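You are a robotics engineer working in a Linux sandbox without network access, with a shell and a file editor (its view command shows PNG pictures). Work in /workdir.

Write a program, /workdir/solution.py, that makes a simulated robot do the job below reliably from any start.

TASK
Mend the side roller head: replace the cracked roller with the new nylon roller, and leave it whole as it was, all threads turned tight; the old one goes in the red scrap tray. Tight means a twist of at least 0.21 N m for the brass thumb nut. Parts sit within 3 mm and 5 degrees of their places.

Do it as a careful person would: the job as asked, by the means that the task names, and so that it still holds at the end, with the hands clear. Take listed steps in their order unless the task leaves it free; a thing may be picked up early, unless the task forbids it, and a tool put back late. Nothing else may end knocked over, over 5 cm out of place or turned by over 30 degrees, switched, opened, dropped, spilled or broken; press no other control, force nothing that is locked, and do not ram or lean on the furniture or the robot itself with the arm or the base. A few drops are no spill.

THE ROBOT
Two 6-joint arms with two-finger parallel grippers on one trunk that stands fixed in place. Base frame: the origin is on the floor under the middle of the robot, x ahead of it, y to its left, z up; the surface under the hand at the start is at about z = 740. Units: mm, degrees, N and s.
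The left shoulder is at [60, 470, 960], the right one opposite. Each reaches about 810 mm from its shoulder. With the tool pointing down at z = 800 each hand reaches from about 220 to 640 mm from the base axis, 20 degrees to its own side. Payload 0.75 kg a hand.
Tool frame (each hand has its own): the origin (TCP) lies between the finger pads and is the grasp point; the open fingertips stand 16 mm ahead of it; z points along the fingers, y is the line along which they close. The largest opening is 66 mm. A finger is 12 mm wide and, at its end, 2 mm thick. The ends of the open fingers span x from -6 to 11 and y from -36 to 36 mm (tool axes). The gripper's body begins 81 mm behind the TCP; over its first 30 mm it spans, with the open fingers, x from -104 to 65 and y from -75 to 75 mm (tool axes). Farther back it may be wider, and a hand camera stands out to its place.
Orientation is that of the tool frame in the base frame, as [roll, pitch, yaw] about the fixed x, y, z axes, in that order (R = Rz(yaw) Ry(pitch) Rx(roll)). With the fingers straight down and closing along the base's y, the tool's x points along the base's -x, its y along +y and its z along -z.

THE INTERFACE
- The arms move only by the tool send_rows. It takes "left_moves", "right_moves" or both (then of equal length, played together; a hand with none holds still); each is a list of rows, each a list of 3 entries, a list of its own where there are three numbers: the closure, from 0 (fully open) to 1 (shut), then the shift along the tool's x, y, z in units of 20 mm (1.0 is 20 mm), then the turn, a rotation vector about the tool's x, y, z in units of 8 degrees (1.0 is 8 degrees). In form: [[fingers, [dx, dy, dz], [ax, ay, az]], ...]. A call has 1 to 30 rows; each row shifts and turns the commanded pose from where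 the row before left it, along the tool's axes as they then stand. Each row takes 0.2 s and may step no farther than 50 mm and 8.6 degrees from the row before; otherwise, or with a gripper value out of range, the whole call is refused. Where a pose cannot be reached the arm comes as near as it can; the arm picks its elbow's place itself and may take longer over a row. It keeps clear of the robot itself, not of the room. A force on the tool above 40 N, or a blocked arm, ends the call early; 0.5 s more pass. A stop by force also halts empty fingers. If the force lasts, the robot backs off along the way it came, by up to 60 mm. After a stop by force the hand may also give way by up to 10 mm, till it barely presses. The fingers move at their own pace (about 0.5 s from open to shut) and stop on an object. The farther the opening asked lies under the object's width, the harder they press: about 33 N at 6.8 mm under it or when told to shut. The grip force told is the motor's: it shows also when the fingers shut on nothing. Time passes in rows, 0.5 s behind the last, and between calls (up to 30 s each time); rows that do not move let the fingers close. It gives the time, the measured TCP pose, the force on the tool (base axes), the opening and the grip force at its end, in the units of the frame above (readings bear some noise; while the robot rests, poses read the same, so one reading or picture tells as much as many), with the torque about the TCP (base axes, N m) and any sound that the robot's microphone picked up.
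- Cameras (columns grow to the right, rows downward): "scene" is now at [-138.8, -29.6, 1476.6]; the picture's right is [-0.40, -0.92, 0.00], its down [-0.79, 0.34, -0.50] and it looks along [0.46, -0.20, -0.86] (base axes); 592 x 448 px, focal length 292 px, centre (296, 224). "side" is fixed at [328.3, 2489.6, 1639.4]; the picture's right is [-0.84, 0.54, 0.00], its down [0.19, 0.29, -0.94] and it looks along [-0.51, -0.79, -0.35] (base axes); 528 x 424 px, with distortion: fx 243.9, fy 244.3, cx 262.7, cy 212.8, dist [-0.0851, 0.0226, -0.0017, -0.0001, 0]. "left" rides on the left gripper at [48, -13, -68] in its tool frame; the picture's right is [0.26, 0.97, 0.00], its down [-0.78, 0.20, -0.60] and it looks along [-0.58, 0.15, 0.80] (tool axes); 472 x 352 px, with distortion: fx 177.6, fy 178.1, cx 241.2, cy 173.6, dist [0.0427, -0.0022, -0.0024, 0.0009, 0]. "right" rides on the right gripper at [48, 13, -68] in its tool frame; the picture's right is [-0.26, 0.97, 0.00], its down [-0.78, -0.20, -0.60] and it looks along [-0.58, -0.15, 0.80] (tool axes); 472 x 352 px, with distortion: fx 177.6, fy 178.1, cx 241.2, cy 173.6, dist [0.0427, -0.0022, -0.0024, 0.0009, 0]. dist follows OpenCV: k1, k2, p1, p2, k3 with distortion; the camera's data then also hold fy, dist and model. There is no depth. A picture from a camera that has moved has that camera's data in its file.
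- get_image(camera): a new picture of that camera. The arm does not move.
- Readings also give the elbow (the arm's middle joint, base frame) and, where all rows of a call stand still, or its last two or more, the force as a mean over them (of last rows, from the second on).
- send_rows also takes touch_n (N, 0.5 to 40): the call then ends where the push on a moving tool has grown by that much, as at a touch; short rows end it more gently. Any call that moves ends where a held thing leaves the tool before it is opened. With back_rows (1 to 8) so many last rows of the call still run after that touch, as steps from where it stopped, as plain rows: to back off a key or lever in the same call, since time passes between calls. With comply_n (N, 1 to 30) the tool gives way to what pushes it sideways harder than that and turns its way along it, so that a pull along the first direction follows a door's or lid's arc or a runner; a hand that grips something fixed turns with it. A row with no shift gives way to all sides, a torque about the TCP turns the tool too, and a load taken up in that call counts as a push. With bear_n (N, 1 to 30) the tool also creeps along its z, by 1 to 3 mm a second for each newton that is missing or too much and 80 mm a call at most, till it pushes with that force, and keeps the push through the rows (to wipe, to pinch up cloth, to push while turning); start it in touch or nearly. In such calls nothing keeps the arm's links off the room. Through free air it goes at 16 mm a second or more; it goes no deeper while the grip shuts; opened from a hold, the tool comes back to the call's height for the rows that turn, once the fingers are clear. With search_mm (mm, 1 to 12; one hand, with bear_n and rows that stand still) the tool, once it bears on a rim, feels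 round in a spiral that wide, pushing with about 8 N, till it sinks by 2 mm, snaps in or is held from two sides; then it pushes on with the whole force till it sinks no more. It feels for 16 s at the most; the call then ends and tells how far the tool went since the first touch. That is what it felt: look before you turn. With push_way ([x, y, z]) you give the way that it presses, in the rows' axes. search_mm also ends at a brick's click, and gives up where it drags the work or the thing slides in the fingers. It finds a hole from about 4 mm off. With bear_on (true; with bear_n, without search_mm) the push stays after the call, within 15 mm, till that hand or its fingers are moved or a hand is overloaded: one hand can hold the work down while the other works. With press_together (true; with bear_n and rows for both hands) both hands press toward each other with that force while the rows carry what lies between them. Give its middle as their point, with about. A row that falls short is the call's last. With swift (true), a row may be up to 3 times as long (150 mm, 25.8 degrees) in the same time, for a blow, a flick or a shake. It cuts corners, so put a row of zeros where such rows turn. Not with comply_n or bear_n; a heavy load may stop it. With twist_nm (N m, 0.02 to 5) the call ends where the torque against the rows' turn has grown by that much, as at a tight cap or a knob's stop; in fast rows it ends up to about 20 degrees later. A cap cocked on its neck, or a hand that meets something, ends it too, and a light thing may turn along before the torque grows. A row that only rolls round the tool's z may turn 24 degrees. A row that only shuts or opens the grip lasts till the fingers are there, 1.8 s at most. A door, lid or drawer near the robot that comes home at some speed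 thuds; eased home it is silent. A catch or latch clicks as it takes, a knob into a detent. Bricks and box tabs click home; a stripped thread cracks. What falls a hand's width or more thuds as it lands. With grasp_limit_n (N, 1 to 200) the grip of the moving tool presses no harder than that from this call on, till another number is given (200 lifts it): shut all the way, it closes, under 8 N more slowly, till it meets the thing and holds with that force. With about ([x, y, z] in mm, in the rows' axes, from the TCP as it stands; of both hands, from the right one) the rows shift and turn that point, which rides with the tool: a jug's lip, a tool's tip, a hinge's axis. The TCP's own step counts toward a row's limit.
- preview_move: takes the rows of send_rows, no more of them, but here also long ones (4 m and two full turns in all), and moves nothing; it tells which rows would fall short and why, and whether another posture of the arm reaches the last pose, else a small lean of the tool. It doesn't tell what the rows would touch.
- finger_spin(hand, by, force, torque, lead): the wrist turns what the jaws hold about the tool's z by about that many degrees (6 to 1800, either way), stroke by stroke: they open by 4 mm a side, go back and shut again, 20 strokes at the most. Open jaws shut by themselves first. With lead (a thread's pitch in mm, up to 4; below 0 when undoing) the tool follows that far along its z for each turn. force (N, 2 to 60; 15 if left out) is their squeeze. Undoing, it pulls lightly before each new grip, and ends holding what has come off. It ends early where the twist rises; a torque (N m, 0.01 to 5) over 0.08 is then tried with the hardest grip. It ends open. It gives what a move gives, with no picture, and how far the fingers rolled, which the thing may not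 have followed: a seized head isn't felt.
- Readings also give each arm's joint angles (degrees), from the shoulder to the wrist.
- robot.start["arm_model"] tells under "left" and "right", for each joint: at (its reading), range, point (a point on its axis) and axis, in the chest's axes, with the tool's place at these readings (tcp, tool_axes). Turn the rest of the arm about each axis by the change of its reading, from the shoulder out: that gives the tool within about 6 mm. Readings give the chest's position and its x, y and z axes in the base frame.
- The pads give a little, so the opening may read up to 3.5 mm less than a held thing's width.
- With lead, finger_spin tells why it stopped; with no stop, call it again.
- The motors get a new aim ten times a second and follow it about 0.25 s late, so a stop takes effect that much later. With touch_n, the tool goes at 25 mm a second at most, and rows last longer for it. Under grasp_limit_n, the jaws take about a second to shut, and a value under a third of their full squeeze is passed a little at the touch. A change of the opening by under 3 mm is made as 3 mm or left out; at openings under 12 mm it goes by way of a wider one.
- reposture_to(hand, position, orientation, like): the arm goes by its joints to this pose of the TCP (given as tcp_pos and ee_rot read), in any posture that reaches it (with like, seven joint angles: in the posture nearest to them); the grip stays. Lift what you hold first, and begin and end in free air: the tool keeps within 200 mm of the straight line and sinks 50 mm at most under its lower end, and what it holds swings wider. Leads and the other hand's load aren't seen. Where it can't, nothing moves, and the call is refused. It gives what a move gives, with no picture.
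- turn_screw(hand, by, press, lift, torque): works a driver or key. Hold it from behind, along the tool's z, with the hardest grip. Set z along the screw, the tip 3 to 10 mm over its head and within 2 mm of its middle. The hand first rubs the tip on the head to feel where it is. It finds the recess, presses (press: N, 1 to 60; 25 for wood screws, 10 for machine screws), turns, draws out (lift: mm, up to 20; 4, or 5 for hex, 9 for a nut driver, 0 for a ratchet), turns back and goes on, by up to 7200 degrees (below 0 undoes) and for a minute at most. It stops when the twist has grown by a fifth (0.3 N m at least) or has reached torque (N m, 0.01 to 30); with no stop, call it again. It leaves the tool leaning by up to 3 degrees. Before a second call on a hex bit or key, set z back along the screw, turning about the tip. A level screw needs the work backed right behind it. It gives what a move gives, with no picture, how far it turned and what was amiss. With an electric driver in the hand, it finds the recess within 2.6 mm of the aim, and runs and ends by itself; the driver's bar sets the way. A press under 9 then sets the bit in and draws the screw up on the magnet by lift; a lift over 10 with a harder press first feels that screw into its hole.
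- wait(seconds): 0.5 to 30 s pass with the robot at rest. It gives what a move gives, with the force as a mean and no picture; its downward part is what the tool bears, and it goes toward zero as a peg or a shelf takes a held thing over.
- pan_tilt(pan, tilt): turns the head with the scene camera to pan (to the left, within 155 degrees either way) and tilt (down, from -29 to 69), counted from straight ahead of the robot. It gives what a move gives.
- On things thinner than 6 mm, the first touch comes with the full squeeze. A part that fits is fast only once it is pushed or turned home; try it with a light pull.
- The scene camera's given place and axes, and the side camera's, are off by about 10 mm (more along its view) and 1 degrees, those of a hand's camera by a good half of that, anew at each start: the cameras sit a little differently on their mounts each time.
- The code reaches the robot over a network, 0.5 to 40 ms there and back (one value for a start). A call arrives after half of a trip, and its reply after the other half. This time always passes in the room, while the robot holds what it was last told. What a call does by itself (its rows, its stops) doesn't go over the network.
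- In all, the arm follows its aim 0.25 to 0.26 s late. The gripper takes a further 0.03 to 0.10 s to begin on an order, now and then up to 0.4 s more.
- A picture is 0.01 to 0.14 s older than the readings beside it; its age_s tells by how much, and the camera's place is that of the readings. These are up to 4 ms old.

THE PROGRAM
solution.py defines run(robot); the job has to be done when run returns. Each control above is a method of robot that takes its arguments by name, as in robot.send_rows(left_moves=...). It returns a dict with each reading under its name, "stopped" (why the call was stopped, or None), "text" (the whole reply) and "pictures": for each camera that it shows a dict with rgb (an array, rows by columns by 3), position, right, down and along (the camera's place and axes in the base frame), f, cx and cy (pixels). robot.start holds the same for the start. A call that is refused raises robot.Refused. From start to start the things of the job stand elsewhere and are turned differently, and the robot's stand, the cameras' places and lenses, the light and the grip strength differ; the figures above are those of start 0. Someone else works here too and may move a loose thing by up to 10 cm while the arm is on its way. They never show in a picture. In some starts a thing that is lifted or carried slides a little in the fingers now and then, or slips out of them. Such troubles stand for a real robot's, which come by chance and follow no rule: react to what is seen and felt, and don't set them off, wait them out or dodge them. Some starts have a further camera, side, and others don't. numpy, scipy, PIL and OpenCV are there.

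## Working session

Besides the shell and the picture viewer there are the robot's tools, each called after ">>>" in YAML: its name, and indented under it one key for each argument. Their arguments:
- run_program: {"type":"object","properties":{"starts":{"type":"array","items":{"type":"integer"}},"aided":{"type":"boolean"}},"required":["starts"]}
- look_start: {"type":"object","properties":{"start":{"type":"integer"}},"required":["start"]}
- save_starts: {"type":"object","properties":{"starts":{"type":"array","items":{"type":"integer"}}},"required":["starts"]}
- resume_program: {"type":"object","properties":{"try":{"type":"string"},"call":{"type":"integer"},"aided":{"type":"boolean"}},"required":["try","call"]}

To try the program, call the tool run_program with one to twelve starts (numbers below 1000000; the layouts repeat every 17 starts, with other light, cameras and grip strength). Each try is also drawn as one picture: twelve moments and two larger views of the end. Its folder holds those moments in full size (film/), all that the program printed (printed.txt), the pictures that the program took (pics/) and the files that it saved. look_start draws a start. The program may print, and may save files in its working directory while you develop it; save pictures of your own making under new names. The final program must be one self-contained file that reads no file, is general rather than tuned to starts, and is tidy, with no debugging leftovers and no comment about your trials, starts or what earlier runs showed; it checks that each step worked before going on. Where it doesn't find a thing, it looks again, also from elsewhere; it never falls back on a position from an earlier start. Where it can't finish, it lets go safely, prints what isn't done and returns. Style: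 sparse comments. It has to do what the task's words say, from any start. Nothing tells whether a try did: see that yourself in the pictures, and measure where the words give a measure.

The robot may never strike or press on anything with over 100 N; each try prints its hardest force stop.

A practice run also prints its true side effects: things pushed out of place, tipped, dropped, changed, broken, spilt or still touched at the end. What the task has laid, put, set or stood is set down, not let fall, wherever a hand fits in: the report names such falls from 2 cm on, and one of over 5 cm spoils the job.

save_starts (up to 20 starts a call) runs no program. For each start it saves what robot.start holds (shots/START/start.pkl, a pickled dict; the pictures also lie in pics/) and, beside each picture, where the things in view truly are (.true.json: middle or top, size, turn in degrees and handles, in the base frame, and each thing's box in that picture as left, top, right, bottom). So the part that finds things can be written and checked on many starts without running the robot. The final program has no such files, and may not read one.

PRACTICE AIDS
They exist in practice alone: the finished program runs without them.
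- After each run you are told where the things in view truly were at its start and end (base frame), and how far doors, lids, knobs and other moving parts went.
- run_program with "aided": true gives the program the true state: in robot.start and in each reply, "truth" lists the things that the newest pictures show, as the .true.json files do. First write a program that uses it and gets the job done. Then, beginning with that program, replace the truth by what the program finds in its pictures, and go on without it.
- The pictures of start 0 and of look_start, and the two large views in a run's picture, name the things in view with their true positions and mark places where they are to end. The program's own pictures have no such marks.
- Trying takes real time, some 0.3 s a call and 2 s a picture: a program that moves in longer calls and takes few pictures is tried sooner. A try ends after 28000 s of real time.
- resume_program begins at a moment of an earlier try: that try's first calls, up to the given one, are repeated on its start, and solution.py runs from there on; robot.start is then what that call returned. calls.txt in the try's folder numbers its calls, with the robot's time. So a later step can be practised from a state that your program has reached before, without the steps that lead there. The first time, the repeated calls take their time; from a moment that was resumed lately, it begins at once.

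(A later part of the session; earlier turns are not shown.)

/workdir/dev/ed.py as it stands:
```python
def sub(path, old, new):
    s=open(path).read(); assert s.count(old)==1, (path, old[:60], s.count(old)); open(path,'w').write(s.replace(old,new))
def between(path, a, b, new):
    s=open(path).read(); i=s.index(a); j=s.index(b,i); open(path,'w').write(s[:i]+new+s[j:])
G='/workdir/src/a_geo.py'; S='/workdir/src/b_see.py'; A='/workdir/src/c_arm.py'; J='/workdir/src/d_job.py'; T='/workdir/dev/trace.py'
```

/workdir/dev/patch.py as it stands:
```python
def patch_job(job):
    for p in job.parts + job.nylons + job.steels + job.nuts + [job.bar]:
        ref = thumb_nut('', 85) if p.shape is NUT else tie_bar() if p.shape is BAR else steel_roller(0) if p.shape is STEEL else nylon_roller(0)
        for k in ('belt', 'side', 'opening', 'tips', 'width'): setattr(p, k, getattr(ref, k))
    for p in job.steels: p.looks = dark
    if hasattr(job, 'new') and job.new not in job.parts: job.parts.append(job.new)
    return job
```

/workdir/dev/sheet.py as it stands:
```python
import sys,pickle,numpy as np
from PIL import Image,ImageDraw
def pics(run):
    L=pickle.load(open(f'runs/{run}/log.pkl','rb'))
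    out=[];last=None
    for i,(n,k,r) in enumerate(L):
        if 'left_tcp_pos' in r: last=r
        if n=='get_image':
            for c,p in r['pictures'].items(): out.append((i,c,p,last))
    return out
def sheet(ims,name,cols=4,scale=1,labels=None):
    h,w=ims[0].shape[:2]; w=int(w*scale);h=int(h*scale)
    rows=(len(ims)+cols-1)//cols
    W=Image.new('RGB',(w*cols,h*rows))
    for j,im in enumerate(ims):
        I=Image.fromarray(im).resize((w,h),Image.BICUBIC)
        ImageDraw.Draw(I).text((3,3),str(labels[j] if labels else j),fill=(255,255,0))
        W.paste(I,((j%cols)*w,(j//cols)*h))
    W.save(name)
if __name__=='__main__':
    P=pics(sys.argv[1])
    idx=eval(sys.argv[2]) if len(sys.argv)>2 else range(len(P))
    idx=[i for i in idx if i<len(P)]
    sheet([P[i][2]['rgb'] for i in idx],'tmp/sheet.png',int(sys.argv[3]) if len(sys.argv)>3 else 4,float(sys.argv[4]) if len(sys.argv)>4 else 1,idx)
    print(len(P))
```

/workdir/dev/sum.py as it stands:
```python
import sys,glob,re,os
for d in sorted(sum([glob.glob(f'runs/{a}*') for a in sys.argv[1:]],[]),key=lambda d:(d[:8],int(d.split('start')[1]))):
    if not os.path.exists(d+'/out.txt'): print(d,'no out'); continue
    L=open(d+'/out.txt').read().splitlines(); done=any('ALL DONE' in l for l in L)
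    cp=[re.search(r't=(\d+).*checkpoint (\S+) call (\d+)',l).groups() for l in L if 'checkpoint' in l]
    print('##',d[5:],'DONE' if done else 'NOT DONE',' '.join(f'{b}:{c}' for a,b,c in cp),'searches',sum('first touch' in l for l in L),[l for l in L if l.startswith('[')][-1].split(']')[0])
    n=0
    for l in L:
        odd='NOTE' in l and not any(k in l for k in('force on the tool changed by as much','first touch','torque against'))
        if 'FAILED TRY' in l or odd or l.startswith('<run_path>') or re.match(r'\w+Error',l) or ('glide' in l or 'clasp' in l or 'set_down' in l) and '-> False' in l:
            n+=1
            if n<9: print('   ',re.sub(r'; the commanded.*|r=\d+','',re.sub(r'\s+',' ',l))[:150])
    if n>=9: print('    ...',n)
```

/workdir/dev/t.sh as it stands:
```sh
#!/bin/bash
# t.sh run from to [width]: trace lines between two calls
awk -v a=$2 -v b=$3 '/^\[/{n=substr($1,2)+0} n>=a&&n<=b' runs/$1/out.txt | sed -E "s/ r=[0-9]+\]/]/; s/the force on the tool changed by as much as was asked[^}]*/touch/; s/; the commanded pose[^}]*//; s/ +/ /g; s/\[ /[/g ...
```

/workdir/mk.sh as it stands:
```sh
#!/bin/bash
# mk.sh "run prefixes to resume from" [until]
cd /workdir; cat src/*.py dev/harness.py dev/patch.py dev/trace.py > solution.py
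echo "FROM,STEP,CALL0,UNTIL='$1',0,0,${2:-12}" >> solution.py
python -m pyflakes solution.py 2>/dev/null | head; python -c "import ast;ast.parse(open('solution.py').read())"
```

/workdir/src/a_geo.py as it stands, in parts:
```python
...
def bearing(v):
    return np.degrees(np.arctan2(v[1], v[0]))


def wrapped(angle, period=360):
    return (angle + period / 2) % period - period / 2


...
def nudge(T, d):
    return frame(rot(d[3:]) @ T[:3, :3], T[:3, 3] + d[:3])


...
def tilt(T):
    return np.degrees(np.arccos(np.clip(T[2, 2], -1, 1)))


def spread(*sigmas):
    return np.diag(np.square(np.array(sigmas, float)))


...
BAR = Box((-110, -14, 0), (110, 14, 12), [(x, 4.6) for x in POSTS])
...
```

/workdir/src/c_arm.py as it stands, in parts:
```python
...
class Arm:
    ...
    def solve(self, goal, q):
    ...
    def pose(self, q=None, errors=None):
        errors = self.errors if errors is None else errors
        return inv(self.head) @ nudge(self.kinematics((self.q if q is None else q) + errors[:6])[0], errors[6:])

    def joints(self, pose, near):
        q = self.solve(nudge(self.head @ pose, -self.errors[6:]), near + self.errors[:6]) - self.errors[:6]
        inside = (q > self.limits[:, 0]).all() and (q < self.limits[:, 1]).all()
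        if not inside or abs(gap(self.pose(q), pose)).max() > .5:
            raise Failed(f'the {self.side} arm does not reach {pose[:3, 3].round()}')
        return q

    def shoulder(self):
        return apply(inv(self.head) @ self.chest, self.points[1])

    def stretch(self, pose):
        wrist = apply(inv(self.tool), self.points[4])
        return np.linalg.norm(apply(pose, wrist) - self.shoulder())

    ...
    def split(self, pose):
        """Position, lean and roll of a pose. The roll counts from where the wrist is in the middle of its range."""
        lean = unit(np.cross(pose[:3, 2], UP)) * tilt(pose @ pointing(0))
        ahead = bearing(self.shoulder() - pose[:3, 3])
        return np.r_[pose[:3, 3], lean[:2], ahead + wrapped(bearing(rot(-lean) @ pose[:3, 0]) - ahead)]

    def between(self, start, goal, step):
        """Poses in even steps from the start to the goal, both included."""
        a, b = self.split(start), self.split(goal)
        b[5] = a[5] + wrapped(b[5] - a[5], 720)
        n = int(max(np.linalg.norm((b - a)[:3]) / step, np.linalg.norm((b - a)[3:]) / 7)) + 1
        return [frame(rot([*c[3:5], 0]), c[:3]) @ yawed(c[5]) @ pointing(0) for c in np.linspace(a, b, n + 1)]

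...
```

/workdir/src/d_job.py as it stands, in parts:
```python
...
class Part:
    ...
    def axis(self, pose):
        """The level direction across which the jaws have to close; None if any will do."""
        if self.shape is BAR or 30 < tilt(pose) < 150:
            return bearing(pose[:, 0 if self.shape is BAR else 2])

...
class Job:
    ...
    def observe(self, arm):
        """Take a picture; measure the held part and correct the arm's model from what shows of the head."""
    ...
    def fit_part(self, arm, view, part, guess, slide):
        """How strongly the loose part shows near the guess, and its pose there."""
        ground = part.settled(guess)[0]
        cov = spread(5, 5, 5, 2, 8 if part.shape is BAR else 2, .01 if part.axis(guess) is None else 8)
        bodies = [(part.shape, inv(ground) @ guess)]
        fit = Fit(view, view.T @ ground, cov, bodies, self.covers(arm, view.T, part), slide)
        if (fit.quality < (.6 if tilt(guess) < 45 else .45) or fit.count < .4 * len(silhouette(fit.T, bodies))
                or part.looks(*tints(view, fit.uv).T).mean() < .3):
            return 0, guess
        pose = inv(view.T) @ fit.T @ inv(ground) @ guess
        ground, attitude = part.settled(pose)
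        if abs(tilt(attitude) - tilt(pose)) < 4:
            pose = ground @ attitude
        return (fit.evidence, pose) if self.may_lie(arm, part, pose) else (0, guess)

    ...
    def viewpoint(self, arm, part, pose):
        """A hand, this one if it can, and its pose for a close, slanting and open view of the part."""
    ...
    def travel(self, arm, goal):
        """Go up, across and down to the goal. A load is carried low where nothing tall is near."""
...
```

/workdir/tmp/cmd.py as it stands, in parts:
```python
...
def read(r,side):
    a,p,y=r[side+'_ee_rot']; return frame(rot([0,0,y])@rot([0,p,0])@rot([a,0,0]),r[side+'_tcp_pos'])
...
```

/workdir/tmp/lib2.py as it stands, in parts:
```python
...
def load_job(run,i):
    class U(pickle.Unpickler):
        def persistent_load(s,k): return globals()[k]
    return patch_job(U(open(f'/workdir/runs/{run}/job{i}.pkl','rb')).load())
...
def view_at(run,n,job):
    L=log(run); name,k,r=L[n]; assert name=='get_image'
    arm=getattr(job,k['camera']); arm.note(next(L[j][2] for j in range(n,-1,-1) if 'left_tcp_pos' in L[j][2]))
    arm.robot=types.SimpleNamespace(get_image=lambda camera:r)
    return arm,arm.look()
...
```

```bash
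cd /workdir; python dev/sum.py 031 032; dev/t.sh 031_start5 0 50 190 | grep -v -E "checkpoint|observe" | head -50;  dev/t.sh 032_start3 0 40 190 | grep -v -E "checkpoint" | head -50
```

```text
## 031_start5 NOT DONE 8_219:219 9:285 9_285:285 9_289:289 9_293:293 9_297:297 9_301:301 9_305:305 searches 0 [86 t=476 r=115
    [0 t=344 ] FAILED TRY: resumed
    [66 t=456 ] FAILED TRY: the right arm does not reach [ -78. -165. 171.]
    [70 t=461 ] FAILED TRY: the right arm does not reach [ -79. -165. 172.]
    [74 t=464 ] FAILED TRY: the right arm does not reach [ -79. -165. 175.]
    [78 t=468 ] FAILED TRY: the right arm does not reach [ -79. -165. 177.]
    [82 t=472 ] FAILED TRY: the right arm does not reach [ -79. -165. 180.]
    [86 t=476 ] FAILED TRY: the right arm does not reach [ -80. -165. 183.]
    <run_path>.Failed: the right arm does not reach [ -80. -165. 183.]
## 032_start3 DONE 4_150:150 5:180 6:200 7:223 8:262 9:289 10:369 11:434 12:505 searches 1 [360 t=843 r=468
    [0 t=247 ] FAILED TRY: resumed
[0 t=344] resuming at a slip 026_start5 8 219 steel roller tcp[-175.4 17.4 144.2] w0.0 load[-175.8 17. 120.2] tilt[-1.2 1.2] F[0.0, -0.3, -3.0] tw0.03
[0 t=344] ===== refit the steel roller
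[0 t=344] FAILED TRY: resumed
[4 t=349] free_hand -> None
[6 t=351] spot R steel roller [-175.7 16.7 0.] fit_any_way -> False [-175.7 16.7 0.] tilt0 TRUE part q0.00 n167 x[3.5 0.6 -1.6 -0.1 0.2 0.] | part q0.00 n167 x[3.5 0.6 -1.6 -0.1 0.2 0.] | pa
[8 t=355] sightings R steel roller -> ([-253.3 0. 20.3] [-41.9 58.5 130.5] [-53.1 -294.8 20.2]) tilt180 tilt180 tilt77 TRUE part q0.78 n82 x[-0.7 -1.9 -1.7 0.3 -0.1 -0.] | part q0.74 n54 x[-
[10 t=376] spot R steel roller [-253.3 0. 20.3] fit_any_way -> True [-256.7 -1.8 26.] tilt180 TRUE part q0.63 n193 x[3. 1.9 5.8 0.5 1.3 -0.] | part q0.62 n192 x[-3. -1.8 5.7 -0.2 -1.6 0.] | 
[10 t=376] any_grip steel roller -> (R (125 45 0)) 
[13 t=381] spot R steel roller [-256.7 -1.8 26.] fit_part -> True [-256.7 -3. 28.4] tilt180 TRUE part q0.57 n191 x[-0.1 1.3 2.5 0.4 0.5 -0.]
[16 t=385] clasp R steel roller -> True tcp[-249.4 -1.5 19.3] w45.4 load[-256.7 -2.6 28.4] tilt[-177.9 -26.9] F[-2.5, -3.8, 4.9] tw-0.01
[18 t=386] pick_up R steel roller (125 45 0) -> True tcp[-249.3 -1.6 45.1] w45.4 load[-257.8 -2.9 54.] tilt[177.6 26.3] F[3.3, 1.9, -5.0] tw-0.02
[22 t=396] NOTE {'stopped in row 6 (right hand)': "touch} 
[22 t=396] lower R [-142.5 33.7 25.1] 4 -> 0.10 tcp[-140. 24.4 30.5] w45.4 load[-142.2 35.3 25.2] tilt[-16.9 128.] F[-0.9, -0.1, 0.1] tw0.02
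[23 t=397] let_go R [-142.2 35.3 25.2] -> None tcp[-139.6 24.7 30.7] w65.4 F[-1.8, -2.3, 0.9] tw-0.01
[24 t=398] set_down R [-142.5 33.7 25.1] -> True tcp[-139.4 24.3 71.2] w65.4 F[2.1, 3.1, -0.9] tw-0.05
[26 t=402] spot R steel roller [-142.2 35.3 25.2] fit_any_way -> True [-147.2 41.3 18.2] tilt72 TRUE [-18. 93. 75.]t0 [-163. 34. 19.]t72 [-16. -77. 75.]t0 part q0.68 n180 x[-5.6 -4.9 -1.4 0.
[26 t=402] any_grip steel roller -> (R (42.77 33 0)) 
[29 t=407] spot R steel roller [-147.2 41.3 18.2] fit_part -> True [-147.4 40.7 17.4] tilt71 TRUE [-18. 93. 75.]t0 [-163. 34. 20.]t72 [-16. -77. 76.]t0 part q0.88 n135 x[0.7 -0.4 -0.7 0. -0.
[32 t=411] clasp R steel roller -> True tcp[-146.2 15.1 32.] w44.3 load[-148.5 40.6 17.4] tilt[70.9 5.9] F[-0.5, -1.7, 4.4] tw0.05
[34 t=413] pick_up R steel roller (42.77 33 0) -> True tcp[-149.3 11.9 54.9] w44.3 load[-151.9 37.3 39.7] tilt[70.7 5.3] F[0.5, 0.8, -5.4] tw-0.01
[38 t=420] NOTE {'stopped in row 7 (right hand)': "touch} 
[38 t=420] lower R [-110. -20. 0.] 4 -> 1.64 tcp[-111.5 -12.7 30.6] w44.3 load[-108.6 -17.9 1.6] tilt[-0. -0.1] F[-1.5, -0.2, 2.0] tw0.04
[39 t=421] let_go R [-108.6 -17.9 1.6] -> None tcp[-111.1 -12.4 30.8] w65.9 F[-0.8, -1.1, 0.7] tw-0.00
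[40 t=422] set_down R [-110. -20. 0.] -> True tcp[-112.2 -12.5 70.9] w65.9 F[0.1, 1.1, -2.4] tw0.03
[42 t=427] spot R steel roller [-108.6 -17.9 1.6] fit_any_way -> True [-108.9 -16.9 0.4] tilt0 TRUE [-18. 93. 75.]t0 [-125. -11. 12.]t0 [-16. -77. 75.]t0 part q0.74 n167 x[-1. 0.2 -1.3 -0.2 
[42 t=427] make_handy R steel roller 0 -> (0 8 0) tcp[-133.3 -27.8 101.3] w65.9 F[0.9, 0.0, 1.0] tw-0.01
[45 t=432] spot R steel roller [-108.9 -16.9 0.4] fit_part -> True [-109.2 -16.9 0.4] tilt0 TRUE [-18. 93. 75.]t0 [-125. -11. 12.]t0 [-16. -77. 75.]t0 part q0.81 n158 x[-0.1 -0.2 0.1 -0.1 -0
[48 t=436] clasp R steel roller -> True tcp[-109.2 -16.7 25.] w45.6 load[-109.4 -16.7 0.4] tilt[0.1 0.1] F[-0.7, -0.9, 3.4] tw0.02
[50 t=437] pick_up R steel roller (0 8 0) -> True tcp[-110.3 -18.8 50.] w45.6 load[-110.5 -18.8 25.8] tilt[0.1 0.1] F[1.7, 0.7, -5.0] tw-0.03
[0 t=247] resuming at a slip 026_start3 4 150 tie bar tcp[-1.3 -1. 153.7] w0.0 load[-1.4 -1. 133.7] tilt[-0.4 0.4] yaw-89.22 F[0.8, 1.5, -1.9] tw-0.02
[0 t=247] ===== take off the tie bar
[0 t=247] FAILED TRY: resumed
[4 t=251] free_hand -> None
[6 t=254] observe R -> view(free) head q0.49 n1004 x[0.1 -0.5 -0.1 0.1 -0. -0.1] | head q0.49 n1003 x[0.1 -0.4 -0.1 0.2 -0.1 -0.]
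[6 t=254] height_on_post R view(free) tie bar -> None part q0.23 n274 x[0.8 -0. -0.8 0.1 -0.9 0.2] | part q0.23 n269 x[-0.3 -0.3 1.9 0.2 0.5 0.1] | part q0.23 n278 x[0.1 -0.1 0.2 0.1 -0.2 -0
[8 t=256] observe R -> view(free) head q0.52 n1010 x[0.5 -0.1 0.2 0.2 -0. -0.1] | head q0.52 n1008 x[0.5 -0.2 0.3 0.2 -0.1 -0.1]
[8 t=256] height_on_post R view(free) tie bar -> None part q0.22 n300 x[0.1 -0.2 2.2 0.3 0.7 0.1] | part q0.22 n318 x[-0.1 0.2 -2.3 -0.1 -1.4 0.1] | part q0.21 n318 x[-0.1 0.1 1.2 -0.1 -0.2 
[10 t=260] observe R -> view(free) head q0.43 n1056 x[-0. 0.1 0.2 0.3 0.5 0.2] | head q0.42 n1059 x[0.2 0. 0.2 0. 0.2 0.1]
[10 t=260] spot R tie bar [-1.5 -1. 0.] fit_any_way -> False [-1.5 -1. 0.] tilt0 TRUE [-6. -0. 115.]t8 
[12 t=262] observe R -> view(free) head q0.46 n1182 x[-0.1 0. 0.3 -0. 0. 0.] | head q0.45 n1181 x[-0.1 0. 0.3 -0.1 0.1 -0.]
[12 t=262] sightings R tie bar -> ([-3.7 0.5 108.7] [-7.7 -5.3 117.2]) tilt10 tilt10 TRUE [-6. -0. 115.]t8 part q0.86 n160 x[-0.9 -1.1 0.6 -2.8 -1.7 0.8] | part q0.76 n197 x[-3.4 -2.7 -1.8 -
[14 t=269] observe R -> view(free) head q0.42 n1017 x[0.6 0.2 -0.8 0.1 -0.1 0.1] | head q0.42 n1018 x[0.4 0.2 -0.5 0. -0.1 0.1]
[14 t=269] spot R tie bar [-3.7 0.5 108.7] fit_any_way -> True [-3.3 0.3 107.7] tilt9 TRUE [-6. -0. 115.]t8 part q0.89 n292 x[-0.1 -0.4 -1. 0. -0.5 0.1]
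[14 t=269] any_grip tie bar -> (R (41.59 -3 0)) 
[17 t=272] observe R -> view head q0.78 n384 x[0. 0.1 0.2 -0. 0. 0.]
[17 t=272] spot R tie bar [-3.3 0.3 107.7] fit_part -> True [-3. -0.4 107.1] tilt9 TRUE [-7. -0. 115.]t8 part q0.97 n155 x[-0.7 -0.3 -0.6 0.2 -0.4 0.1]
[20 t=276] clasp R tie bar -> True tcp[-3.6 1.3 127.6] w27.8 load[-3.6 -0.3 107.1] tilt[-8.2 0.2] yaw-92.42 F[-3.5, -3.4, 3.2] tw0.01
[22 t=278] observe R -> view part q0.96 n142 x[0.2 -0.1 -0.8 0.5 -3.6 -0.2] | head q0.84 n85 x[0. 0. -0.1 -0. -0.1 0.]
[22 t=278] pick_up R tie bar (41.59 -3 0) -> True tcp[-5.7 -1.4 145.6] w27.8 load[-6.2 -0.5 124.3] tilt[-4.2 0.7] yaw-93.08 F[5.5, 6.1, -2.8] tw-0.06
[24 t=282] observe R -> view part q0.96 n143 x[-0.2 0.1 -0.2 0.4 0.2 -0.] | head q0.73 n561 x[0.5 0.5 0.7 0.1 -0. -0.]
[26 t=286] NOTE {'stopped in row 6 (right hand)': "touch} 
[26 t=286] lower R [-110. -300. 0.] 4 -> 1.33 tcp[-110.3 -301.9 22.8] w27.8 load[-110.8 -299.3 1.3] tilt[0.2 0.4] yaw-90.12 F[0.3, -0.1, 3.7] tw-0.00
[27 t=287] let_go R [-110.8 -299.3 1.3] -> None tcp[-110.3 -301.9 22.8] w47.8 F[0.8, -0.5, 0.2] tw-0.02
[28 t=288] set_down R [-110. -300. 0.] -> True tcp[-114. -303. 64.2] w47.8 F[0.3, -0.1, -2.0] tw-0.00
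[30 t=292] observe R -> view(free) 
[30 t=292] spot R tie bar [-110.8 -299.3 1.3] fit_any_way -> True [-109.6 -299.6 1.1] tilt0 TRUE [-113. -298. 8.]t0 part q0.69 n305 x[0.2 1.3 -0.2 1.7 0.7 0.4]
[30 t=292] make_handy R tie bar -> (70.81 0 0) tcp[-110.4 -298.5 147.5] w47.8 F[0.2, 0.3, 1.0] tw-0.03
[30 t=292] ===== take off the steel roller
[33 t=298] observe R -> view head q0.72 n801 x[-0.1 0.1 -0.9 -0. 0. 0.]
[35 t=299] observe R -> view head q0.72 n741 x[-0.1 -0.6 -0.2 -0.1 -0. -0.]
[40 t=304] glide [0. -0. 88.] -> True tcp[0.1 0.2 87.] w65.8 F[0.8, 1.4, 0.3] tw0.01
[40 t=304] reach_for R steel roller [0. -0. 88.] -> None tcp[0.1 0.2 87.] w65.8 F[0.8, 1.4, 0.3] tw0.01
```

```bash
cd /workdir && cat > tmp/q.py <<'EOF'
exec(open('/workdir/tmp/lib2.py').read())
job=load_job('031_start5',9); arm=job.right; part=job.bar
print(arm.limits.T, arm.zero, arm.shoulder())
hand,tool=job.viewpoint(arm,part,part.pose); print(hand.side,arm.split(arm.pose()),arm.split(tool),arm.stretch(tool),arm.joints(tool,arm.zero*[1,1,1,0,1,0]))
arm.follow=lambda poses,**k: P.extend(poses)
P=[]; job.travel(arm,tool); q=arm.q
for p in P:
    q=arm.solve(nudge(arm.head@p,-arm.errors[6:]),q+arm.errors[:6])-arm.errors[:6]; print(arm.split(p).round(),round(arm.stretch(p)),q.round())
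EOF
python tmp/q.py
```

```text
[[-175. -104.    2. -175. -105. -175.]
 [ 175.   70.  178.  175.  126.  175.]] [20.2  -7.47 95.25  0.22 92.95 20.08] [-400.79 -297.09  221.98]
right [ -48.65  -36.6   195.71   21.    -28.14 -143.48] [-109.07 -298.93  146.15    0.     -0.    179.64] 316.97888404579675 [ -1.39  -2.4  128.73   3.22  56.21   3.54]
[ -49.  -37.  196.   21.  -28. -143.] 351 [ 36.   1. 121.   2.  25.   4.]
[ -50.  -42.  195.   21.  -28. -137.] 349 [ 35.   1. 121.   3.  26.  -4.]
[ -51.  -48.  194.   20.  -27. -130.] 347 [ 34.   1. 122.   4.  27. -12.]
[ -53.  -53.  193.   20.  -26. -123.] 346 [ 34.   0. 122.   5.  27. -21.]
[ -54.  -59.  191.   19.  -26. -116.] 344 [ 33.  -0. 123.   6.  28. -29.]
[ -55.  -65.  190.   19.  -25. -109.] 342 [ 32.  -1. 123.   7.  29. -37.]
[ -56.  -70.  189.   18.  -25. -102.] 341 [ 32.  -1. 123.   7.  30. -45.]
[-58. -76. 188.  18. -24. -95.] 339 [ 31.  -1. 124.   8.  30. -53.]
[-59. -81. 187.  17. -23. -88.] 338 [ 30.  -2. 124.   8.  31. -61.]
[-60. -87. 186.  17. -23. -82.] 336 [ 29.  -2. 124.   9.  32. -69.]
[-62. -92. 185.  17. -22. -75.] 335 [ 29.  -2. 125.   9.  33. -77.]
[-63. -98. 184.  16. -22. -68.] 334 [ 28.  -3. 125.  10.  33. -84.]
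[ -64. -104.  183.   16.  -21.  -61.] 332 [ 27.  -3. 125.  10.  34. -92.]
[ -65. -109.  182.   15.  -20.  -54.] 331 [  26.   -3.  126.   10.   35. -100.]
[ -67. -115.  181.   15.  -20.  -47.] 330 [  26.   -3.  126.   10.   36. -108.]
[ -68. -120.  180.   14.  -19.  -40.] 329 [  25.   -3.  126.   11.   36. -116.]
[ -69. -126.  179.   14.  -19.  -33.] 328 [  24.   -4.  126.   11.   37. -123.]
[ -71. -131.  178.   13.  -18.  -27.] 326 [  23.   -4.  127.   11.   38. -131.]
[ -72. -137.  177.   13.  -17.  -20.] 326 [  22.   -4.  127.   11.   39. -139.]
[ -73. -143.  176.   13.  -17.  -13.] 325 [  22.   -4.  127.   11.   40. -146.]
[ -74. -148.  175.   12.  -16.   -6.] 324 [  21.   -4.  127.   11.   40. -154.]
[ -76. -154.  174.   12.  -16.    1.] 323 [  20.   -5.  128.   11.   41. -162.]
[ -77. -159.  173.   11.  -15.    8.] 322 [  19.   -5.  128.   11.   42. -169.]
[ -78. -165.  171.   11.  -14.   15.] 321 [  18.   -5.  128.   11.   42. -177.]
[ -78. -165.  171.   11.  -14.    8.] 321 [  18.   -5.  128.   11.   42. -170.]
[ -78. -165.  171.   11.  -14.    1.] 321 [  18.   -5.  128.   11.   42. -163.]
[ -78. -165.  171.   11.  -14.   -6.] 321 [  18.   -5.  128.   11.   42. -156.]
[ -78. -165.  171.   11.  -14.  -13.] 321 [  18.   -5.  128.   11.   42. -149.]
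[ -78. -166.  171.   11.  -14.  -20.] 321 [  18.   -5.  128.   11.   43. -142.]
[ -78. -166.  171.   11.  -14.  -27.] 321 [  18.   -5.  128.   11.   43. -136.]
[ -78. -166.  171.   11.  -14.  -34.] 321 [  18.   -5.  128.   11.   43. -129.]
[ -78. -166.  171.   11.  -14.  -41.] 321 [  18.   -5.  128.   11.   43. -122.]
[ -78. -166.  171.   11.  -14.  -48.] 321 [  18.   -5.  128.   11.   43. -115.]
[ -78. -166.  171.   11.  -14.  -55.] 321 [  18.   -5.  128.   11.   43. -108.]
[ -78. -166.  171.   11.  -14.  -62.] 321 [  18.   -5.  128.   11.   43. -101.]
[ -79. -166.  171.   11.  -14.  -68.] 321 [ 18.  -5. 128.  11.  43. -94.]
[ -79. -166.  171.   11.  -14.  -75.] 321 [ 18.  -5. 128.  11.  43. -87.]
[ -79. -167.  171.   11.  -14.  -82.] 321 [ 18.  -5. 128.  11.  43. -80.]
[ -79. -167.  171.   11.  -14.  -89.] 321 [ 18.  -5. 128.  11.  43. -73.]
[ -79. -167.  171.   11.  -14.  -96.] 321 [ 18.  -5. 128.  11.  43. -66.]
[ -79. -167.  171.   11.  -14. -103.] 321 [ 18.  -5. 128.  11.  43. -60.]
[ -79. -167.  171.   11.  -14. -110.] 321 [ 18.  -5. 128.  11.  43. -53.]
[ -79. -167.  171.   11.  -14. -117.] 321 [ 18.  -5. 128.  11.  43. -46.]
[ -79. -167.  171.   11.  -14. -124.] 321 [ 18.  -5. 128.  11.  43. -39.]
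[ -79. -167.  171.   11.  -14. -131.] 321 [ 18.  -5. 128.  11.  43. -32.]
[ -79. -167.  171.   11.  -14. -138.] 321 [ 18.  -5. 128.  11.  43. -25.]
[ -79. -167.  171.   11.  -14. -145.] 321 [ 18.  -5. 128.  11.  43. -18.]
[ -79. -168.  171.   11.  -14. -152.] 321 [ 18.  -5. 128.  11.  43. -11.]
[ -79. -168.  171.   11.  -14. -158.] 321 [ 18.  -5. 128.  11.  43.  -4.]
[ -79. -168.  171.   10.  -14. -165.] 321 [ 18.  -5. 128.  11.  43.   3.]
[ -79. -168.  171.   10.  -14. -172.] 321 [ 18.  -5. 128.  11.  43.   9.]
[ -79. -168.  171.   10.  -14. -179.] 321 [ 18.  -5. 128.  11.  43.  16.]
[ -79. -168.  171.   10.  -14. -186.] 321 [ 18.  -5. 128.  11.  43.  23.]
[ -79. -168.  171.   10.  -14. -193.] 321 [ 18.  -5. 128.  11.  43.  30.]
[ -79. -168.  171.   10.  -14. -200.] 321 [ 18.  -5. 128.  11.  43.  37.]
[ -79. -168.  171.   10.  -14. -207.] 321 [ 18.  -5. 128.  11.  43.  44.]
[ -79. -169.  171.   10.  -14. -214.] 321 [ 18.  -5. 128.  11.  43.  51.]
[ -79. -169.  171.   10.  -14. -221.] 321 [ 18.  -5. 128.  11.  43.  58.]
[ -79. -169.  171.   10.  -14. -228.] 321 [ 18.  -5. 128.  11.  43.  65.]
[ -79. -169.  171.   10.  -14. -235.] 321 [ 18.  -5. 128.  11.  43.  72.]
[ -79. -169.  171.   10.  -14. -242.] 321 [ 18.  -5. 128.  11.  43.  78.]
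[ -79. -169.  171.   10.  -14. -248.] 321 [ 18.  -5. 128.  11.  43.  85.]
[ -79. -169.  171.   10.  -14. -255.] 321 [ 18.  -5. 128.  11.  43.  92.]
[ -79. -169.  171.   10.  -14. -262.] 321 [ 18.  -5. 128.  11.  43.  99.]
[ -79. -169.  171.   10.  -14. -269.] 321 [ 18.  -5. 128.  11.  43. 106.]
[ -79. -170.  171.   10.  -14. -276.] 321 [ 18.  -5. 128.  11.  43. 113.]
[ -79. -170.  171.   10.  -14. -283.] 321 [ 18.  -5. 128.  11.  43. 120.]
[ -79. -170.  171.   10.  -14. -290.] 321 [ 18.  -5. 128.  11.  43. 127.]
[ -79. -170.  171.   10.  -14. -297.] 321 [ 18.  -5. 128.  11.  43. 134.]
[ -79. -170.  171.   10.  -14. -304.] 321 [ 18.  -5. 128.  11.  43. 141.]
[ -79. -170.  170.   10.  -14. -311.] 321 [ 18.  -5. 128.  11.  43. 148.]
[ -79. -170.  170.   10.  -14. -318.] 321 [ 18.  -5. 128.  11.  43. 155.]
[ -79. -170.  170.   10.  -14. -325.] 321 [ 18.  -5. 128.  11.  43. 161.]
[ -79. -170.  170.   10.  -14. -332.] 321 [ 18.  -5. 128.  11.  43. 168.]
[ -80. -171.  170.   10.  -14. -338.] 321 [ 18.  -5. 128.  11.  43. 175.]
[ -81. -176.  169.   10.  -13. -332.] 320 [ 17.  -5. 128.  11.  44. 168.]
[ -82. -182.  168.    9.  -13. -325.] 319 [ 16.  -5. 128.  11.  45. 160.]
[ -83. -187.  167.    9.  -12. -318.] 319 [ 15.  -5. 128.  11.  45. 153.]
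[ -85. -193.  166.    8.  -11. -311.] 318 [ 14.  -5. 129.  11.  46. 145.]
[ -86. -198.  165.    8.  -11. -304.] 318 [ 13.  -5. 129.  10.  47. 137.]
[ -87. -204.  164.    8.  -10. -297.] 317 [ 13.  -5. 129.  10.  47. 130.]
[ -89. -210.  163.    7.  -10. -290.] 317 [ 12.  -5. 129.  10.  48. 122.]
[ -90. -215.  162.    7.   -9. -283.] 317 [ 11.  -5. 129.  10.  48. 115.]
[ -91. -221.  161.    6.   -8. -277.] 316 [ 10.  -5. 129.   9.  49. 107.]
[ -92. -226.  160.    6.   -8. -270.] 316 [  9.  -5. 129.   9.  50. 100.]
[ -94. -232.  159.    5.   -7. -263.] 316 [  8.  -5. 129.   9.  50.  92.]
[ -95. -238.  158.    5.   -7. -256.] 316 [  8.  -5. 129.   8.  51.  85.]
[ -96. -243.  157.    4.   -6. -249.] 316 [  7.  -4. 129.   8.  51.  77.]
[ -98. -249.  156.    4.   -5. -242.] 316 [  6.  -4. 129.   8.  52.  70.]
[ -99. -254.  155.    4.   -5. -235.] 316 [  5.  -4. 129.   7.  53.  63.]
[-100. -260.  154.    3.   -4. -228.] 316 [  4.  -4. 129.   7.  53.  55.]
[-101. -265.  153.    3.   -4. -222.] 316 [  3.  -4. 129.   6.  54.  48.]
[-103. -271.  152.    2.   -3. -215.] 316 [  3.  -4. 129.   6.  54.  40.]
[-104. -277.  152.    2.   -2. -208.] 317 [  2.  -4. 129.   5.  55.  33.]
[-105. -282.  151.    1.   -2. -201.] 317 [  1.  -3. 129.   5.  55.  26.]
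[-107. -288.  151.    1.   -1. -194.] 317 [  0.  -3. 129.   4.  56.  18.]
[-108. -293.  150.    0.   -1. -187.] 318 [ -1.  -3. 129.   4.  56.  11.]
[-108. -293.  150.    0.   -1. -194.] 318 [ -1.  -3. 129.   4.  56.  18.]
[-108. -294.  150.    0.   -1. -201.] 318 [ -1.  -3. 129.   4.  56.  25.]
[-108. -294.  150.    0.   -1. -208.] 318 [ -1.  -3. 129.   4.  56.  32.]
[-108. -294.  150.    0.   -1. -215.] 318 [ -1.  -3. 129.   4.  57.  39.]
[-108. -294.  150.    0.   -1. -222.] 318 [ -1.  -3. 129.   4.  57.  45.]
[-108. -294.  150.    0.   -1. -229.] 318 [ -1.  -3. 129.   4.  57.  52.]
[-108. -294.  150.    0.   -1. -236.] 318 [ -1.  -3. 129.   4.  57.  59.]
[-108. -294.  150.    0.   -1. -243.] 318 [ -1.  -3. 129.   4.  57.  66.]
[-108. -294.  150.    0.   -0. -250.] 318 [ -1.  -3. 129.   4.  57.  73.]
[-108. -294.  150.    0.   -0. -256.] 318 [ -1.  -3. 129.   4.  57.  80.]
[-108. -295.  150.    0.   -0. -263.] 318 [ -1.  -3. 129.   4.  57.  87.]
[-108. -295.  150.    0.   -0. -270.] 318 [ -1.  -3. 129.   4.  57.  94.]
[-108. -295.  150.    0.   -0. -277.] 318 [ -1.  -3. 129.   4.  57. 101.]
[-108. -295.  150.    0.   -0. -284.] 318 [ -1.  -3. 129.   4.  57. 108.]
[-108. -295.  150.    0.   -0. -291.] 318 [ -1.  -3. 129.   4.  57. 115.]
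[-108. -295.  150.    0.   -0. -298.] 318 [ -1.  -3. 129.   4.  57. 121.]
[-108. -295.  150.    0.   -0. -305.] 318 [ -1.  -3. 129.   4.  57. 128.]
[-108. -295.  150.    0.   -0. -312.] 318 [ -1.  -3. 129.   4.  57. 135.]
[-108. -295.  150.    0.   -0. -319.] 318 [ -1.  -3. 129.   4.  57. 142.]
[-108. -296.  150.    0.   -0. -326.] 318 [ -1.  -3. 129.   4.  57. 149.]
[-108. -296.  150.    0.   -0. -333.] 318 [ -1.  -3. 129.   4.  57. 156.]
[-108. -296.  150.    0.   -0. -340.] 318 [ -1.  -3. 129.   4.  57. 163.]
[-108. -296.  150.    0.   -0. -346.] 318 [ -1.  -3. 129.   4.  57. 170.]
[-108. -296.  150.    0.   -0. -353.] 318 [ -1.  -3. 129.   4.  57. 177.]
[-108. -296.  150.    0.   -0.   -0.] 318 [ -1.  -3. 129.   3.  57. 184.]
[-108. -296.  150.    0.   -0.   -7.] 318 [ -1.  -3. 129.   3.  57. 191.]
[-108. -296.  150.    0.   -0.  -14.] 318 [ -1.  -3. 129.   3.  57. 198.]
[-108. -296.  150.    0.   -0.  -21.] 318 [ -1.  -3. 128.   3.  57. 205.]
[-109. -297.  150.    0.   -0.  -28.] 318 [ -1.  -3. 128.   3.  57. 211.]
[-109. -297.  150.    0.   -0.  -35.] 318 [ -1.  -3. 128.   3.  57. 218.]
[-109. -297.  150.    0.   -0.  -42.] 318 [ -1.  -3. 128.   3.  57. 225.]
[-109. -297.  150.    0.   -0.  -49.] 318 [ -1.  -3. 128.   3.  57. 232.]
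[-109. -297.  150.    0.   -0.  -56.] 318 [ -1.  -3. 128.   3.  57. 239.]
[-109. -297.  150.    0.   -0.  -63.] 318 [ -1.  -3. 128.   3.  57. 246.]
[-109. -297.  150.    0.   -0.  290.] 318 [ -1.  -3. 128.   3.  57. 253.]
[-109. -297.  150.    0.   -0.  283.] 318 [ -1.  -3. 128.   3.  57. 260.]
[-109. -297.  150.    0.   -0.  277.] 318 [ -1.  -3. 128.   3.  57. 267.]
[-109. -298.  150.    0.   -0.  270.] 318 [ -1.  -3. 128.   3.  57. 274.]
[-109. -298.  150.    0.   -0.  263.] 318 [ -1.  -3. 128.   3.  57. 281.]
[-109. -298.  150.    0.   -0.  256.] 318 [ -1.  -3. 128.   3.  57. 288.]
[-109. -298.  150.    0.   -0.  249.] 318 [ -1.  -3. 128.   3.  57. 294.]
[-109. -298.  150.    0.   -0.  242.] 318 [ -1.  -3. 128.   3.  57. 301.]
[-109. -298.  150.    0.   -0.  235.] 318 [ -1.  -3. 128.   3.  57. 308.]
[-109. -298.  150.    0.   -0.  228.] 318 [ -1.  -3. 128.   3.  57. 315.]
[-109. -298.  150.    0.   -0.  221.] 318 [ -1.  -3. 128.   3.  57. 322.]
[-109. -298.  150.    0.   -0.  214.] 318 [ -1.  -3. 128.   3.  57. 329.]
[-109. -298.  150.    0.   -0.  207.] 318 [ -1.  -3. 128.   3.  57. 336.]
[-109. -299.  150.    0.   -0.  200.] 318 [ -1.  -3. 128.   3.  57. 343.]
[-109. -299.  150.    0.   -0.  193.] 318 [ -1.  -3. 128.   3.  57. 350.]
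[-109. -299.  150.    0.   -0.  187.] 318 [ -1.  -3. 128.   3.  57. 357.]
[-109. -299.  150.    0.   -0.  180.] 319 [ -1.  -3. 128.   3.  57. 364.]
[-109. -299.  146.    0.   -0.  180.] 317 [ -1.  -2. 129.   3.  56. 364.]
```

```bash
cd /workdir && python - <<'EOF'
exec(open('/workdir/dev/ed.py').read())
sub(A,"ahead = bearing(self.shoulder() - pose[:3, 3])\n        return np.r_","ahead = bearing(self.shoulder() - pose[:3, 3]) % 360\n        return np.r_")
sub(A,"        b[5] = a[5] + wrapped(b[5] - a[5], 720)\n","")
EOF
python tmp/q.py | awk 'NR<9 || NR%4==0' | tail -8; dev/t.sh 032_start3 78 230 170 | grep -E "=====|spot|sightings|pick_up|pull|slip_on|set_down" | head -50
```

```text
right [-48.65 -36.6  195.71  21.   -28.14 216.52] [-109.07 -298.93  146.15    0.     -0.    179.64] 316.97888404579675 [ -1.39  -2.4  128.73   3.22  56.21   3.54]
[-49. -37. 196.  21. -28. 217.] 351 [ 36.   1. 121.   2.  25.   4.]
[-54. -58. 192.  19. -26. 213.] 344 [ 33.  -0. 123.   6.  28.   2.]
[-59. -80. 187.  17. -23. 210.] 338 [ 30.  -2. 124.   8.  31.   0.]
[ -64. -102.  183.   16.  -21.  207.] 333 [ 27.  -3. 125.  10.  34.  -0.]
[ -69. -124.  179.   14.  -19.  204.] 328 [ 24.  -4. 126.  11.  37.  -1.]
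[ -89. -211.  163.    7.   -9.  192.] 317 [ 11.  -5. 129.  10.  48.  -0.]
[-109. -299.  150.    0.   -0.  180.] 319 [ -1.  -3. 128.   3.  57.   4.]
[78 t=362] spot R new nylon roller [-164.7 102.3 1.3] fit_part -> False [-164.7 102.3 1.3] tilt0 TRUE [-97. 43. 22.]t0 part q0.00 n163 x[5.9 -6.8 -0.4 0.5 0.4 0.]
[78 t=362] pick_up R new nylon roller (0 0 0) -> False tcp[-165.8 101.8 82.8] w66.0 F[0.8, 1.6, 2.2] tw0.02
[80 t=365] spot R new nylon roller [-164.7 102.3 1.3] fit_any_way -> False [-164.7 102.3 1.3] tilt0 TRUE [-97. 43. 22.]t0 part q0.11 n165 x[-0.8 -5.4 7.5 0.5 0. 4.5] | pa
[82 t=369] sightings R new nylon roller -> ([-93.1 43.4 3.2] [-92.4 43.6 2.] [-2.3 -84.1 39.6]) tilt0 tilt0 tilt180 TRUE [-98. 43. 21.]t0 part q0.80 n168 x[-2.4 -1.8 2. 1
[84 t=400] spot R new nylon roller [-93.1 43.4 3.2] fit_any_way -> True [-93.4 43.5 1.8] tilt0 TRUE [-98. 43. 21.]t0 part q0.96 n173 x[-0.1 -0.5 -1.4 -1.2 1. 0.] | part q
[87 t=404] spot R new nylon roller [-93.4 43.5 1.8] fit_part -> True [-93.3 43.7 2.1] tilt0 TRUE [-97. 43. 21.]t0 part q0.98 n162 x[-0.3 -0.5 0.3 -1. 0.7 0.]
[92 t=410] pick_up R new nylon roller (0 4 0) -> True tcp[-95.4 39.1 64.1] w40.0 load[-95.2 40. 21.6] tilt[0.3 0.4] F[0.3, 1.0, -2.6] tw-0.01
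[108 t=450] slip_on R new nylon roller 24.00 -> None tcp[-1.7 -0.7 68.] w40.0 load[-0.7 0.7 25.4] tilt[1.1 -0.6] F[2.3, 2.9, 4.0] tw-0.03
[112 t=456] ===== checkpoint 8 call 262
[112 t=456] ===== refit the steel roller
[114 t=459] spot R steel roller [-139.1 -39.3 0.7] fit_any_way -> True [-138.3 -39.1 -0.] tilt0 TRUE [-142. -40. 15.]t0 part q0.79 n167 x[-0.4 0.8 -0.7 -0. 0.1 -0.] | par
[117 t=464] spot R steel roller [-138.3 -39.1 -0.] fit_part -> True [-138.4 -39.4 0.4] tilt0 TRUE [-142. -40. 15.]t0 part q0.76 n148 x[0.3 -0.2 0.4 -0.4 0.2 0.]
[122 t=470] pick_up R steel roller (0 4 0) -> True tcp[-141.4 -43.3 45.7] w43.5 load[-142.1 -42.9 23.6] tilt[-0.3 1.5] F[1.6, 0.6, -5.4] tw-0.04
[135 t=486] slip_on R steel roller 64.00 -> None tcp[-0.1 -0.2 85.9] w43.2 load[-0. 0.5 63.7] tilt[0.3 -0.2] F[-0.5, -0.3, 0.6] tw0.04
[139 t=491] ===== checkpoint 9 call 289
[139 t=491] ===== refit the tie bar
[141 t=495] spot R tie bar [-109.6 -299.6 1.1] fit_any_way -> True [-107.2 -299.3 -0.8] tilt8 TRUE [-114. -299. 7.]t0 part q0.87 n305 x[-0.3 2.3 -2. 7.8 0.8 -0.1]
[144 t=500] spot R tie bar [-107.2 -299.3 -0.8] fit_part -> True [-108.1 -299.4 1.9] tilt7 TRUE [-114. -299. 6.]t0 part q0.87 n163 x[0.1 -0.8 2.7 -0.7 -0.8 -0.3]
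[149 t=505] pick_up R tie bar (70.77 -3 0) -> True tcp[-111.8 -298.8 47.4] w27.8 load[-112. -298.9 27.6] tilt[-0.2 0.2] yaw-90.04 F[0.2, 0.1, -4.6] tw-0.01
[155 t=512] set_down R [-110. -300. 0.] -> True tcp[-112.2 -302.7 62.2] w47.8 F[-0.3, 0.2, -2.4] tw0.00
[157 t=516] spot R tie bar [-109.4 -301.3 0.5] fit_any_way -> True [-106.9 -301.9 -1.2] tilt7 TRUE [-114. -301. 6.]t0 part q0.88 n305 x[0.6 2.5 -1.7 7. 0.8 0.2]
[160 t=521] spot R tie bar [-106.9 -301.9 -1.2] fit_part -> True [-107.8 -302. 1.8] tilt6 TRUE [-114. -300. 6.]t0 part q0.89 n162 x[0.1 -0.9 3. -0.6 -0.7 -0.2]
[165 t=526] pick_up R tie bar (71.27 -3 0) -> True tcp[-112.4 -301.7 48.1] w27.8 load[-112.7 -301.6 28.] tilt[-0.3 0.3] yaw-89.96 F[-0.2, -0.8, -4.9] tw0.01
[171 t=533] set_down R [-110. -300. 0.] -> True tcp[-109. -301.3 62.2] w47.8 F[-0.2, 0.5, -0.8] tw0.01
[173 t=537] spot R tie bar [-108.1 -300.5 0.2] fit_any_way -> True [-105.9 -301.5 -1.] tilt8 TRUE [-113. -300. 6.]t0 part q0.90 n305 x[1. 2.2 -1.2 7.7 0.9 0.2]
[176 t=542] spot R tie bar [-105.9 -301.5 -1.] fit_part -> True [-106.7 -301.6 2.] tilt7 TRUE [-113. -300. 6.]t0 part q0.87 n162 x[0. -0.8 3. -0.8 -1. -0.3]
[181 t=547] pick_up R tie bar (71.19 -3 0) -> True tcp[-110.7 -302.6 50.] w27.8 load[-111. -301.7 29.4] tilt[-0.3 0.1] yaw-90.31 F[1.0, -0.1, -5.0] tw-0.00
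[187 t=554] set_down R [-110. -300. 0.] -> True tcp[-114.2 -303.7 64.6] w47.8 F[-0.6, -0.1, -3.2] tw0.02
[189 t=558] spot R tie bar [-112.4 -301.4 0.2] fit_any_way -> True [-111.2 -302.2 0.9] tilt0 TRUE [-116. -301. 6.]t0 part q0.70 n305 x[0.7 1.3 0.7 1.5 0.8 0.3]
[192 t=563] spot R tie bar [-111.2 -302.2 0.9] fit_part -> True [-111.7 -302.1 1.2] tilt0 TRUE [-116. -301. 6.]t0 part q0.93 n161 x[-0.1 -0.5 0.3 0. -0.1 -0.2]
[197 t=568] pick_up R tie bar (70.71 0 0) -> True tcp[-116.3 -303.3 47.3] w27.8 load[-116.7 -302.5 27.5] tilt[-0.3 0.4] yaw-90.39 F[0.1, -0.8, -4.5] tw0.02
[215 t=588] slip_on R tie bar 93.00 -> None tcp[-0.3 -1.2 113.4] w27.8 load[-0.5 -0.1 93.4] tilt[0.2 -0.1] yaw-90.00 F[-3.4, -4.2, -1.7] tw0.03
[219 t=594] ===== checkpoint 10 call 369
[219 t=594] ===== refit and tighten the right thumb nut
[221 t=597] spot R right thumb nut [-126.9 -121.4 1.2] fit_any_way -> True [-127.2 -122. 2.] tilt0 TRUE [-132. -121. 8.]t0 part q0.84 n98 x[0.5 -0.3 0.8 0.3 0.6 0.] | par
[224 t=601] spot R right thumb nut [-127.2 -122. 2.] fit_part -> True [-127. -121.5 1.] tilt0 TRUE [-132. -121. 8.]t0 part q0.89 n96 x[-0.5 0.2 -0.9 -0. -0.1 -0.]
[229 t=607] pick_up R right thumb nut (-25 4 0) -> True tcp[-131. -123.8 47.5] w29.0 load[-128.3 -122.8 27.7] tilt[-1.1 1.6] F[0.6, -0.2, -2.1] tw0.02
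```

```bash
cd /workdir && python - <<'EOF'
exec(open('/workdir/dev/ed.py').read())
sub(J,"cov = spread(5, 5, 5, 2, 8 if part.shape is BAR else 2, .01 if part.axis(guess) is None else 8)","cov = spread(5, 5, 5, *((.3, 8) if part.shape is BAR else (2, 2)), .01 if part.axis(guess) is None else 8)")
EOF
python tmp/tv.py 029_start3:14,23,25 | cut -c1-80; cat > tmp/q.py <<'EOF'
__name__='x'
exec(open('/workdir/tmp/tv.py').read())
run='032_start3'
for n in (30,141,144,157,160,173,176,189,192):
    job=load_job(run,9 if n>100 else 5); arm,_=view_at(run,n,job); view=job.observe(arm); e,p=job.fit_part(arm,view,job.bar,job.bar.pose,18); print(n,round(e),p[:3,3],tilt(p))
EOF
python tmp/q.py; ./mk.sh "026" 5
```

```text
029_start3 14 tie bar 3.2s eye [-97. -93. 440.] anch False true [(array([ -6.,  
     [ -0.   2. 110.] tilt 6 e10874
     [-28. -12.   6.] tilt 0 e938
029_start3 23 tie bar 2.8s eye [-113.  133.  362.] anch False true [(array([-14.
     [ -4.   1. 114.] tilt 8 e8381
     [ -4.   4. 113.] tilt 0 e8390
029_start3 25 tie bar 3.9s eye [-142.   54.  305.] anch False true [(array([-14.
     [ -4.   1. 112.] tilt 8 e10093
     [ -4.   1. 112.] tilt 8 e10094
     [ -8. -82. 125.] tilt 6 e5664
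30 9308 [-109.74 -299.53    1.28] 0.0
141 8996 [-109.39 -299.3     1.43] 0.0
144 8032 [-109.3  -299.16    1.27] 0.0
157 9373 [-108.84 -301.83    1.27] 0.0
160 7764 [-108.94 -301.69    1.28] 0.0
173 9325 [-108.07 -301.09    1.38] 0.0
176 7703 [-108.01 -301.14    1.19] 0.0
189 8422 [-111.31 -301.87    1.3 ] 0.0
192 7652 [-111.73 -302.01    1.29] 8.537736462515939e-07
```

>>> resume_program:
  try: "026_start10"
  call: 79
  aided: true

```text
start 10: the program ran to its end; ended at 136 s after 0 calls; force stops 0; side effects: none; picture: runs/033_start10/film.png
truly, at the start (base frame, mm): nylon roller middle [450.0, 15.0, 784.0], turned -90.0 degrees; steel roller middle [450.0, 15.0, 818.0], turned -90.0 degrees; nylon roller middle [303.0, 232.0, 760.0], turned 49.0 degrees; steel roller middle [450.0, -70.0, 818.0], turned -90.0 degrees; nylon roller middle [450.0, -155.0, 784.0], turned -90.0 degrees; steel roller middle [450.0, -155.0, 818.0], turned -90.0 degrees; tie bar middle [450.0, -70.0, 839.0], turned -90.0 degrees; brass thumb nut middle [450.0, 15.0, 853.0], turned -90.0 degrees; brass thumb nut middle [450.0, -155.0, 853.0], turned -90.0 degrees; cracked roller middle [450.0, -70.0, 784.0], turned -90.0 degrees; former scrap top [465.0, -345.0, 744.0], turned -90.0 degrees; hose spigot middle [433.0, 336.0, 765.0], turned -90.0 degrees; black thumb nut middle [510.0, 336.0, 756.0], turned 90.0 degrees; red scrap tray middle [465.0, -345.0, 755.0], turned -90.0 degrees; drain plug middle [443.0, 408.0, 765.0], turned -90.0 degrees; vent cap middle [573.0, 336.0, 757.0], turned 90.0 degrees
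truly, at the end (base frame, mm): nylon roller middle [450.0, 15.0, 784.0], turned -90.0 degrees; steel roller middle [450.0, 15.0, 818.0], turned -90.0 degrees; nylon roller middle [311.0, 70.0, 760.0], turned 14.0 degrees; steel roller middle [450.0, -70.0, 818.0], turned -90.0 degrees; nylon roller middle [450.0, -155.0, 784.0], turned -90.0 degrees; steel roller middle [450.0, -155.0, 818.0], turned -90.0 degrees; tie bar middle [450.0, -70.0, 839.0], turned -90.0 degrees; brass thumb nut middle [449.0, 18.0, 862.0], turned 72.0 degrees; brass thumb nut middle [450.0, -155.0, 853.0], turned -90.0 degrees; cracked roller middle [450.0, -70.0, 784.0], turned -90.0 degrees; former scrap top [465.0, -345.0, 744.0], turned -90.0 degrees; roller leaflet middle [706.0, -87.0, 873.0], turned -71.0 degrees; red scrap tray middle [465.0, -345.0, 755.0], turned -90.0 degrees; hose spigot middle [433.0, 336.0, 765.0], turned -90.0 degrees; black thumb nut middle [510.0, 336.0, 756.0], turned 90.0 degrees; drain plug middle [443.0, 408.0, 765.0], turned -90.0 degrees
       ~~~~~~~~~~~~~~~^^^^^^^
  File "solution.py", line 1729, in pick_checkpoint
    if 'stroke' not in next(l for l in out.splitlines() if l.startswith(f'[{n} ') and 'RAISED' in l) :
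                       ~~~~^^^^^^^^^^^^^^^^^^^^^^^^^^^^^^^^^^^^^^^^^^^^^^^^^^^^^^^^^^^^^^^^^^^^^^^^^
StopIteration
```

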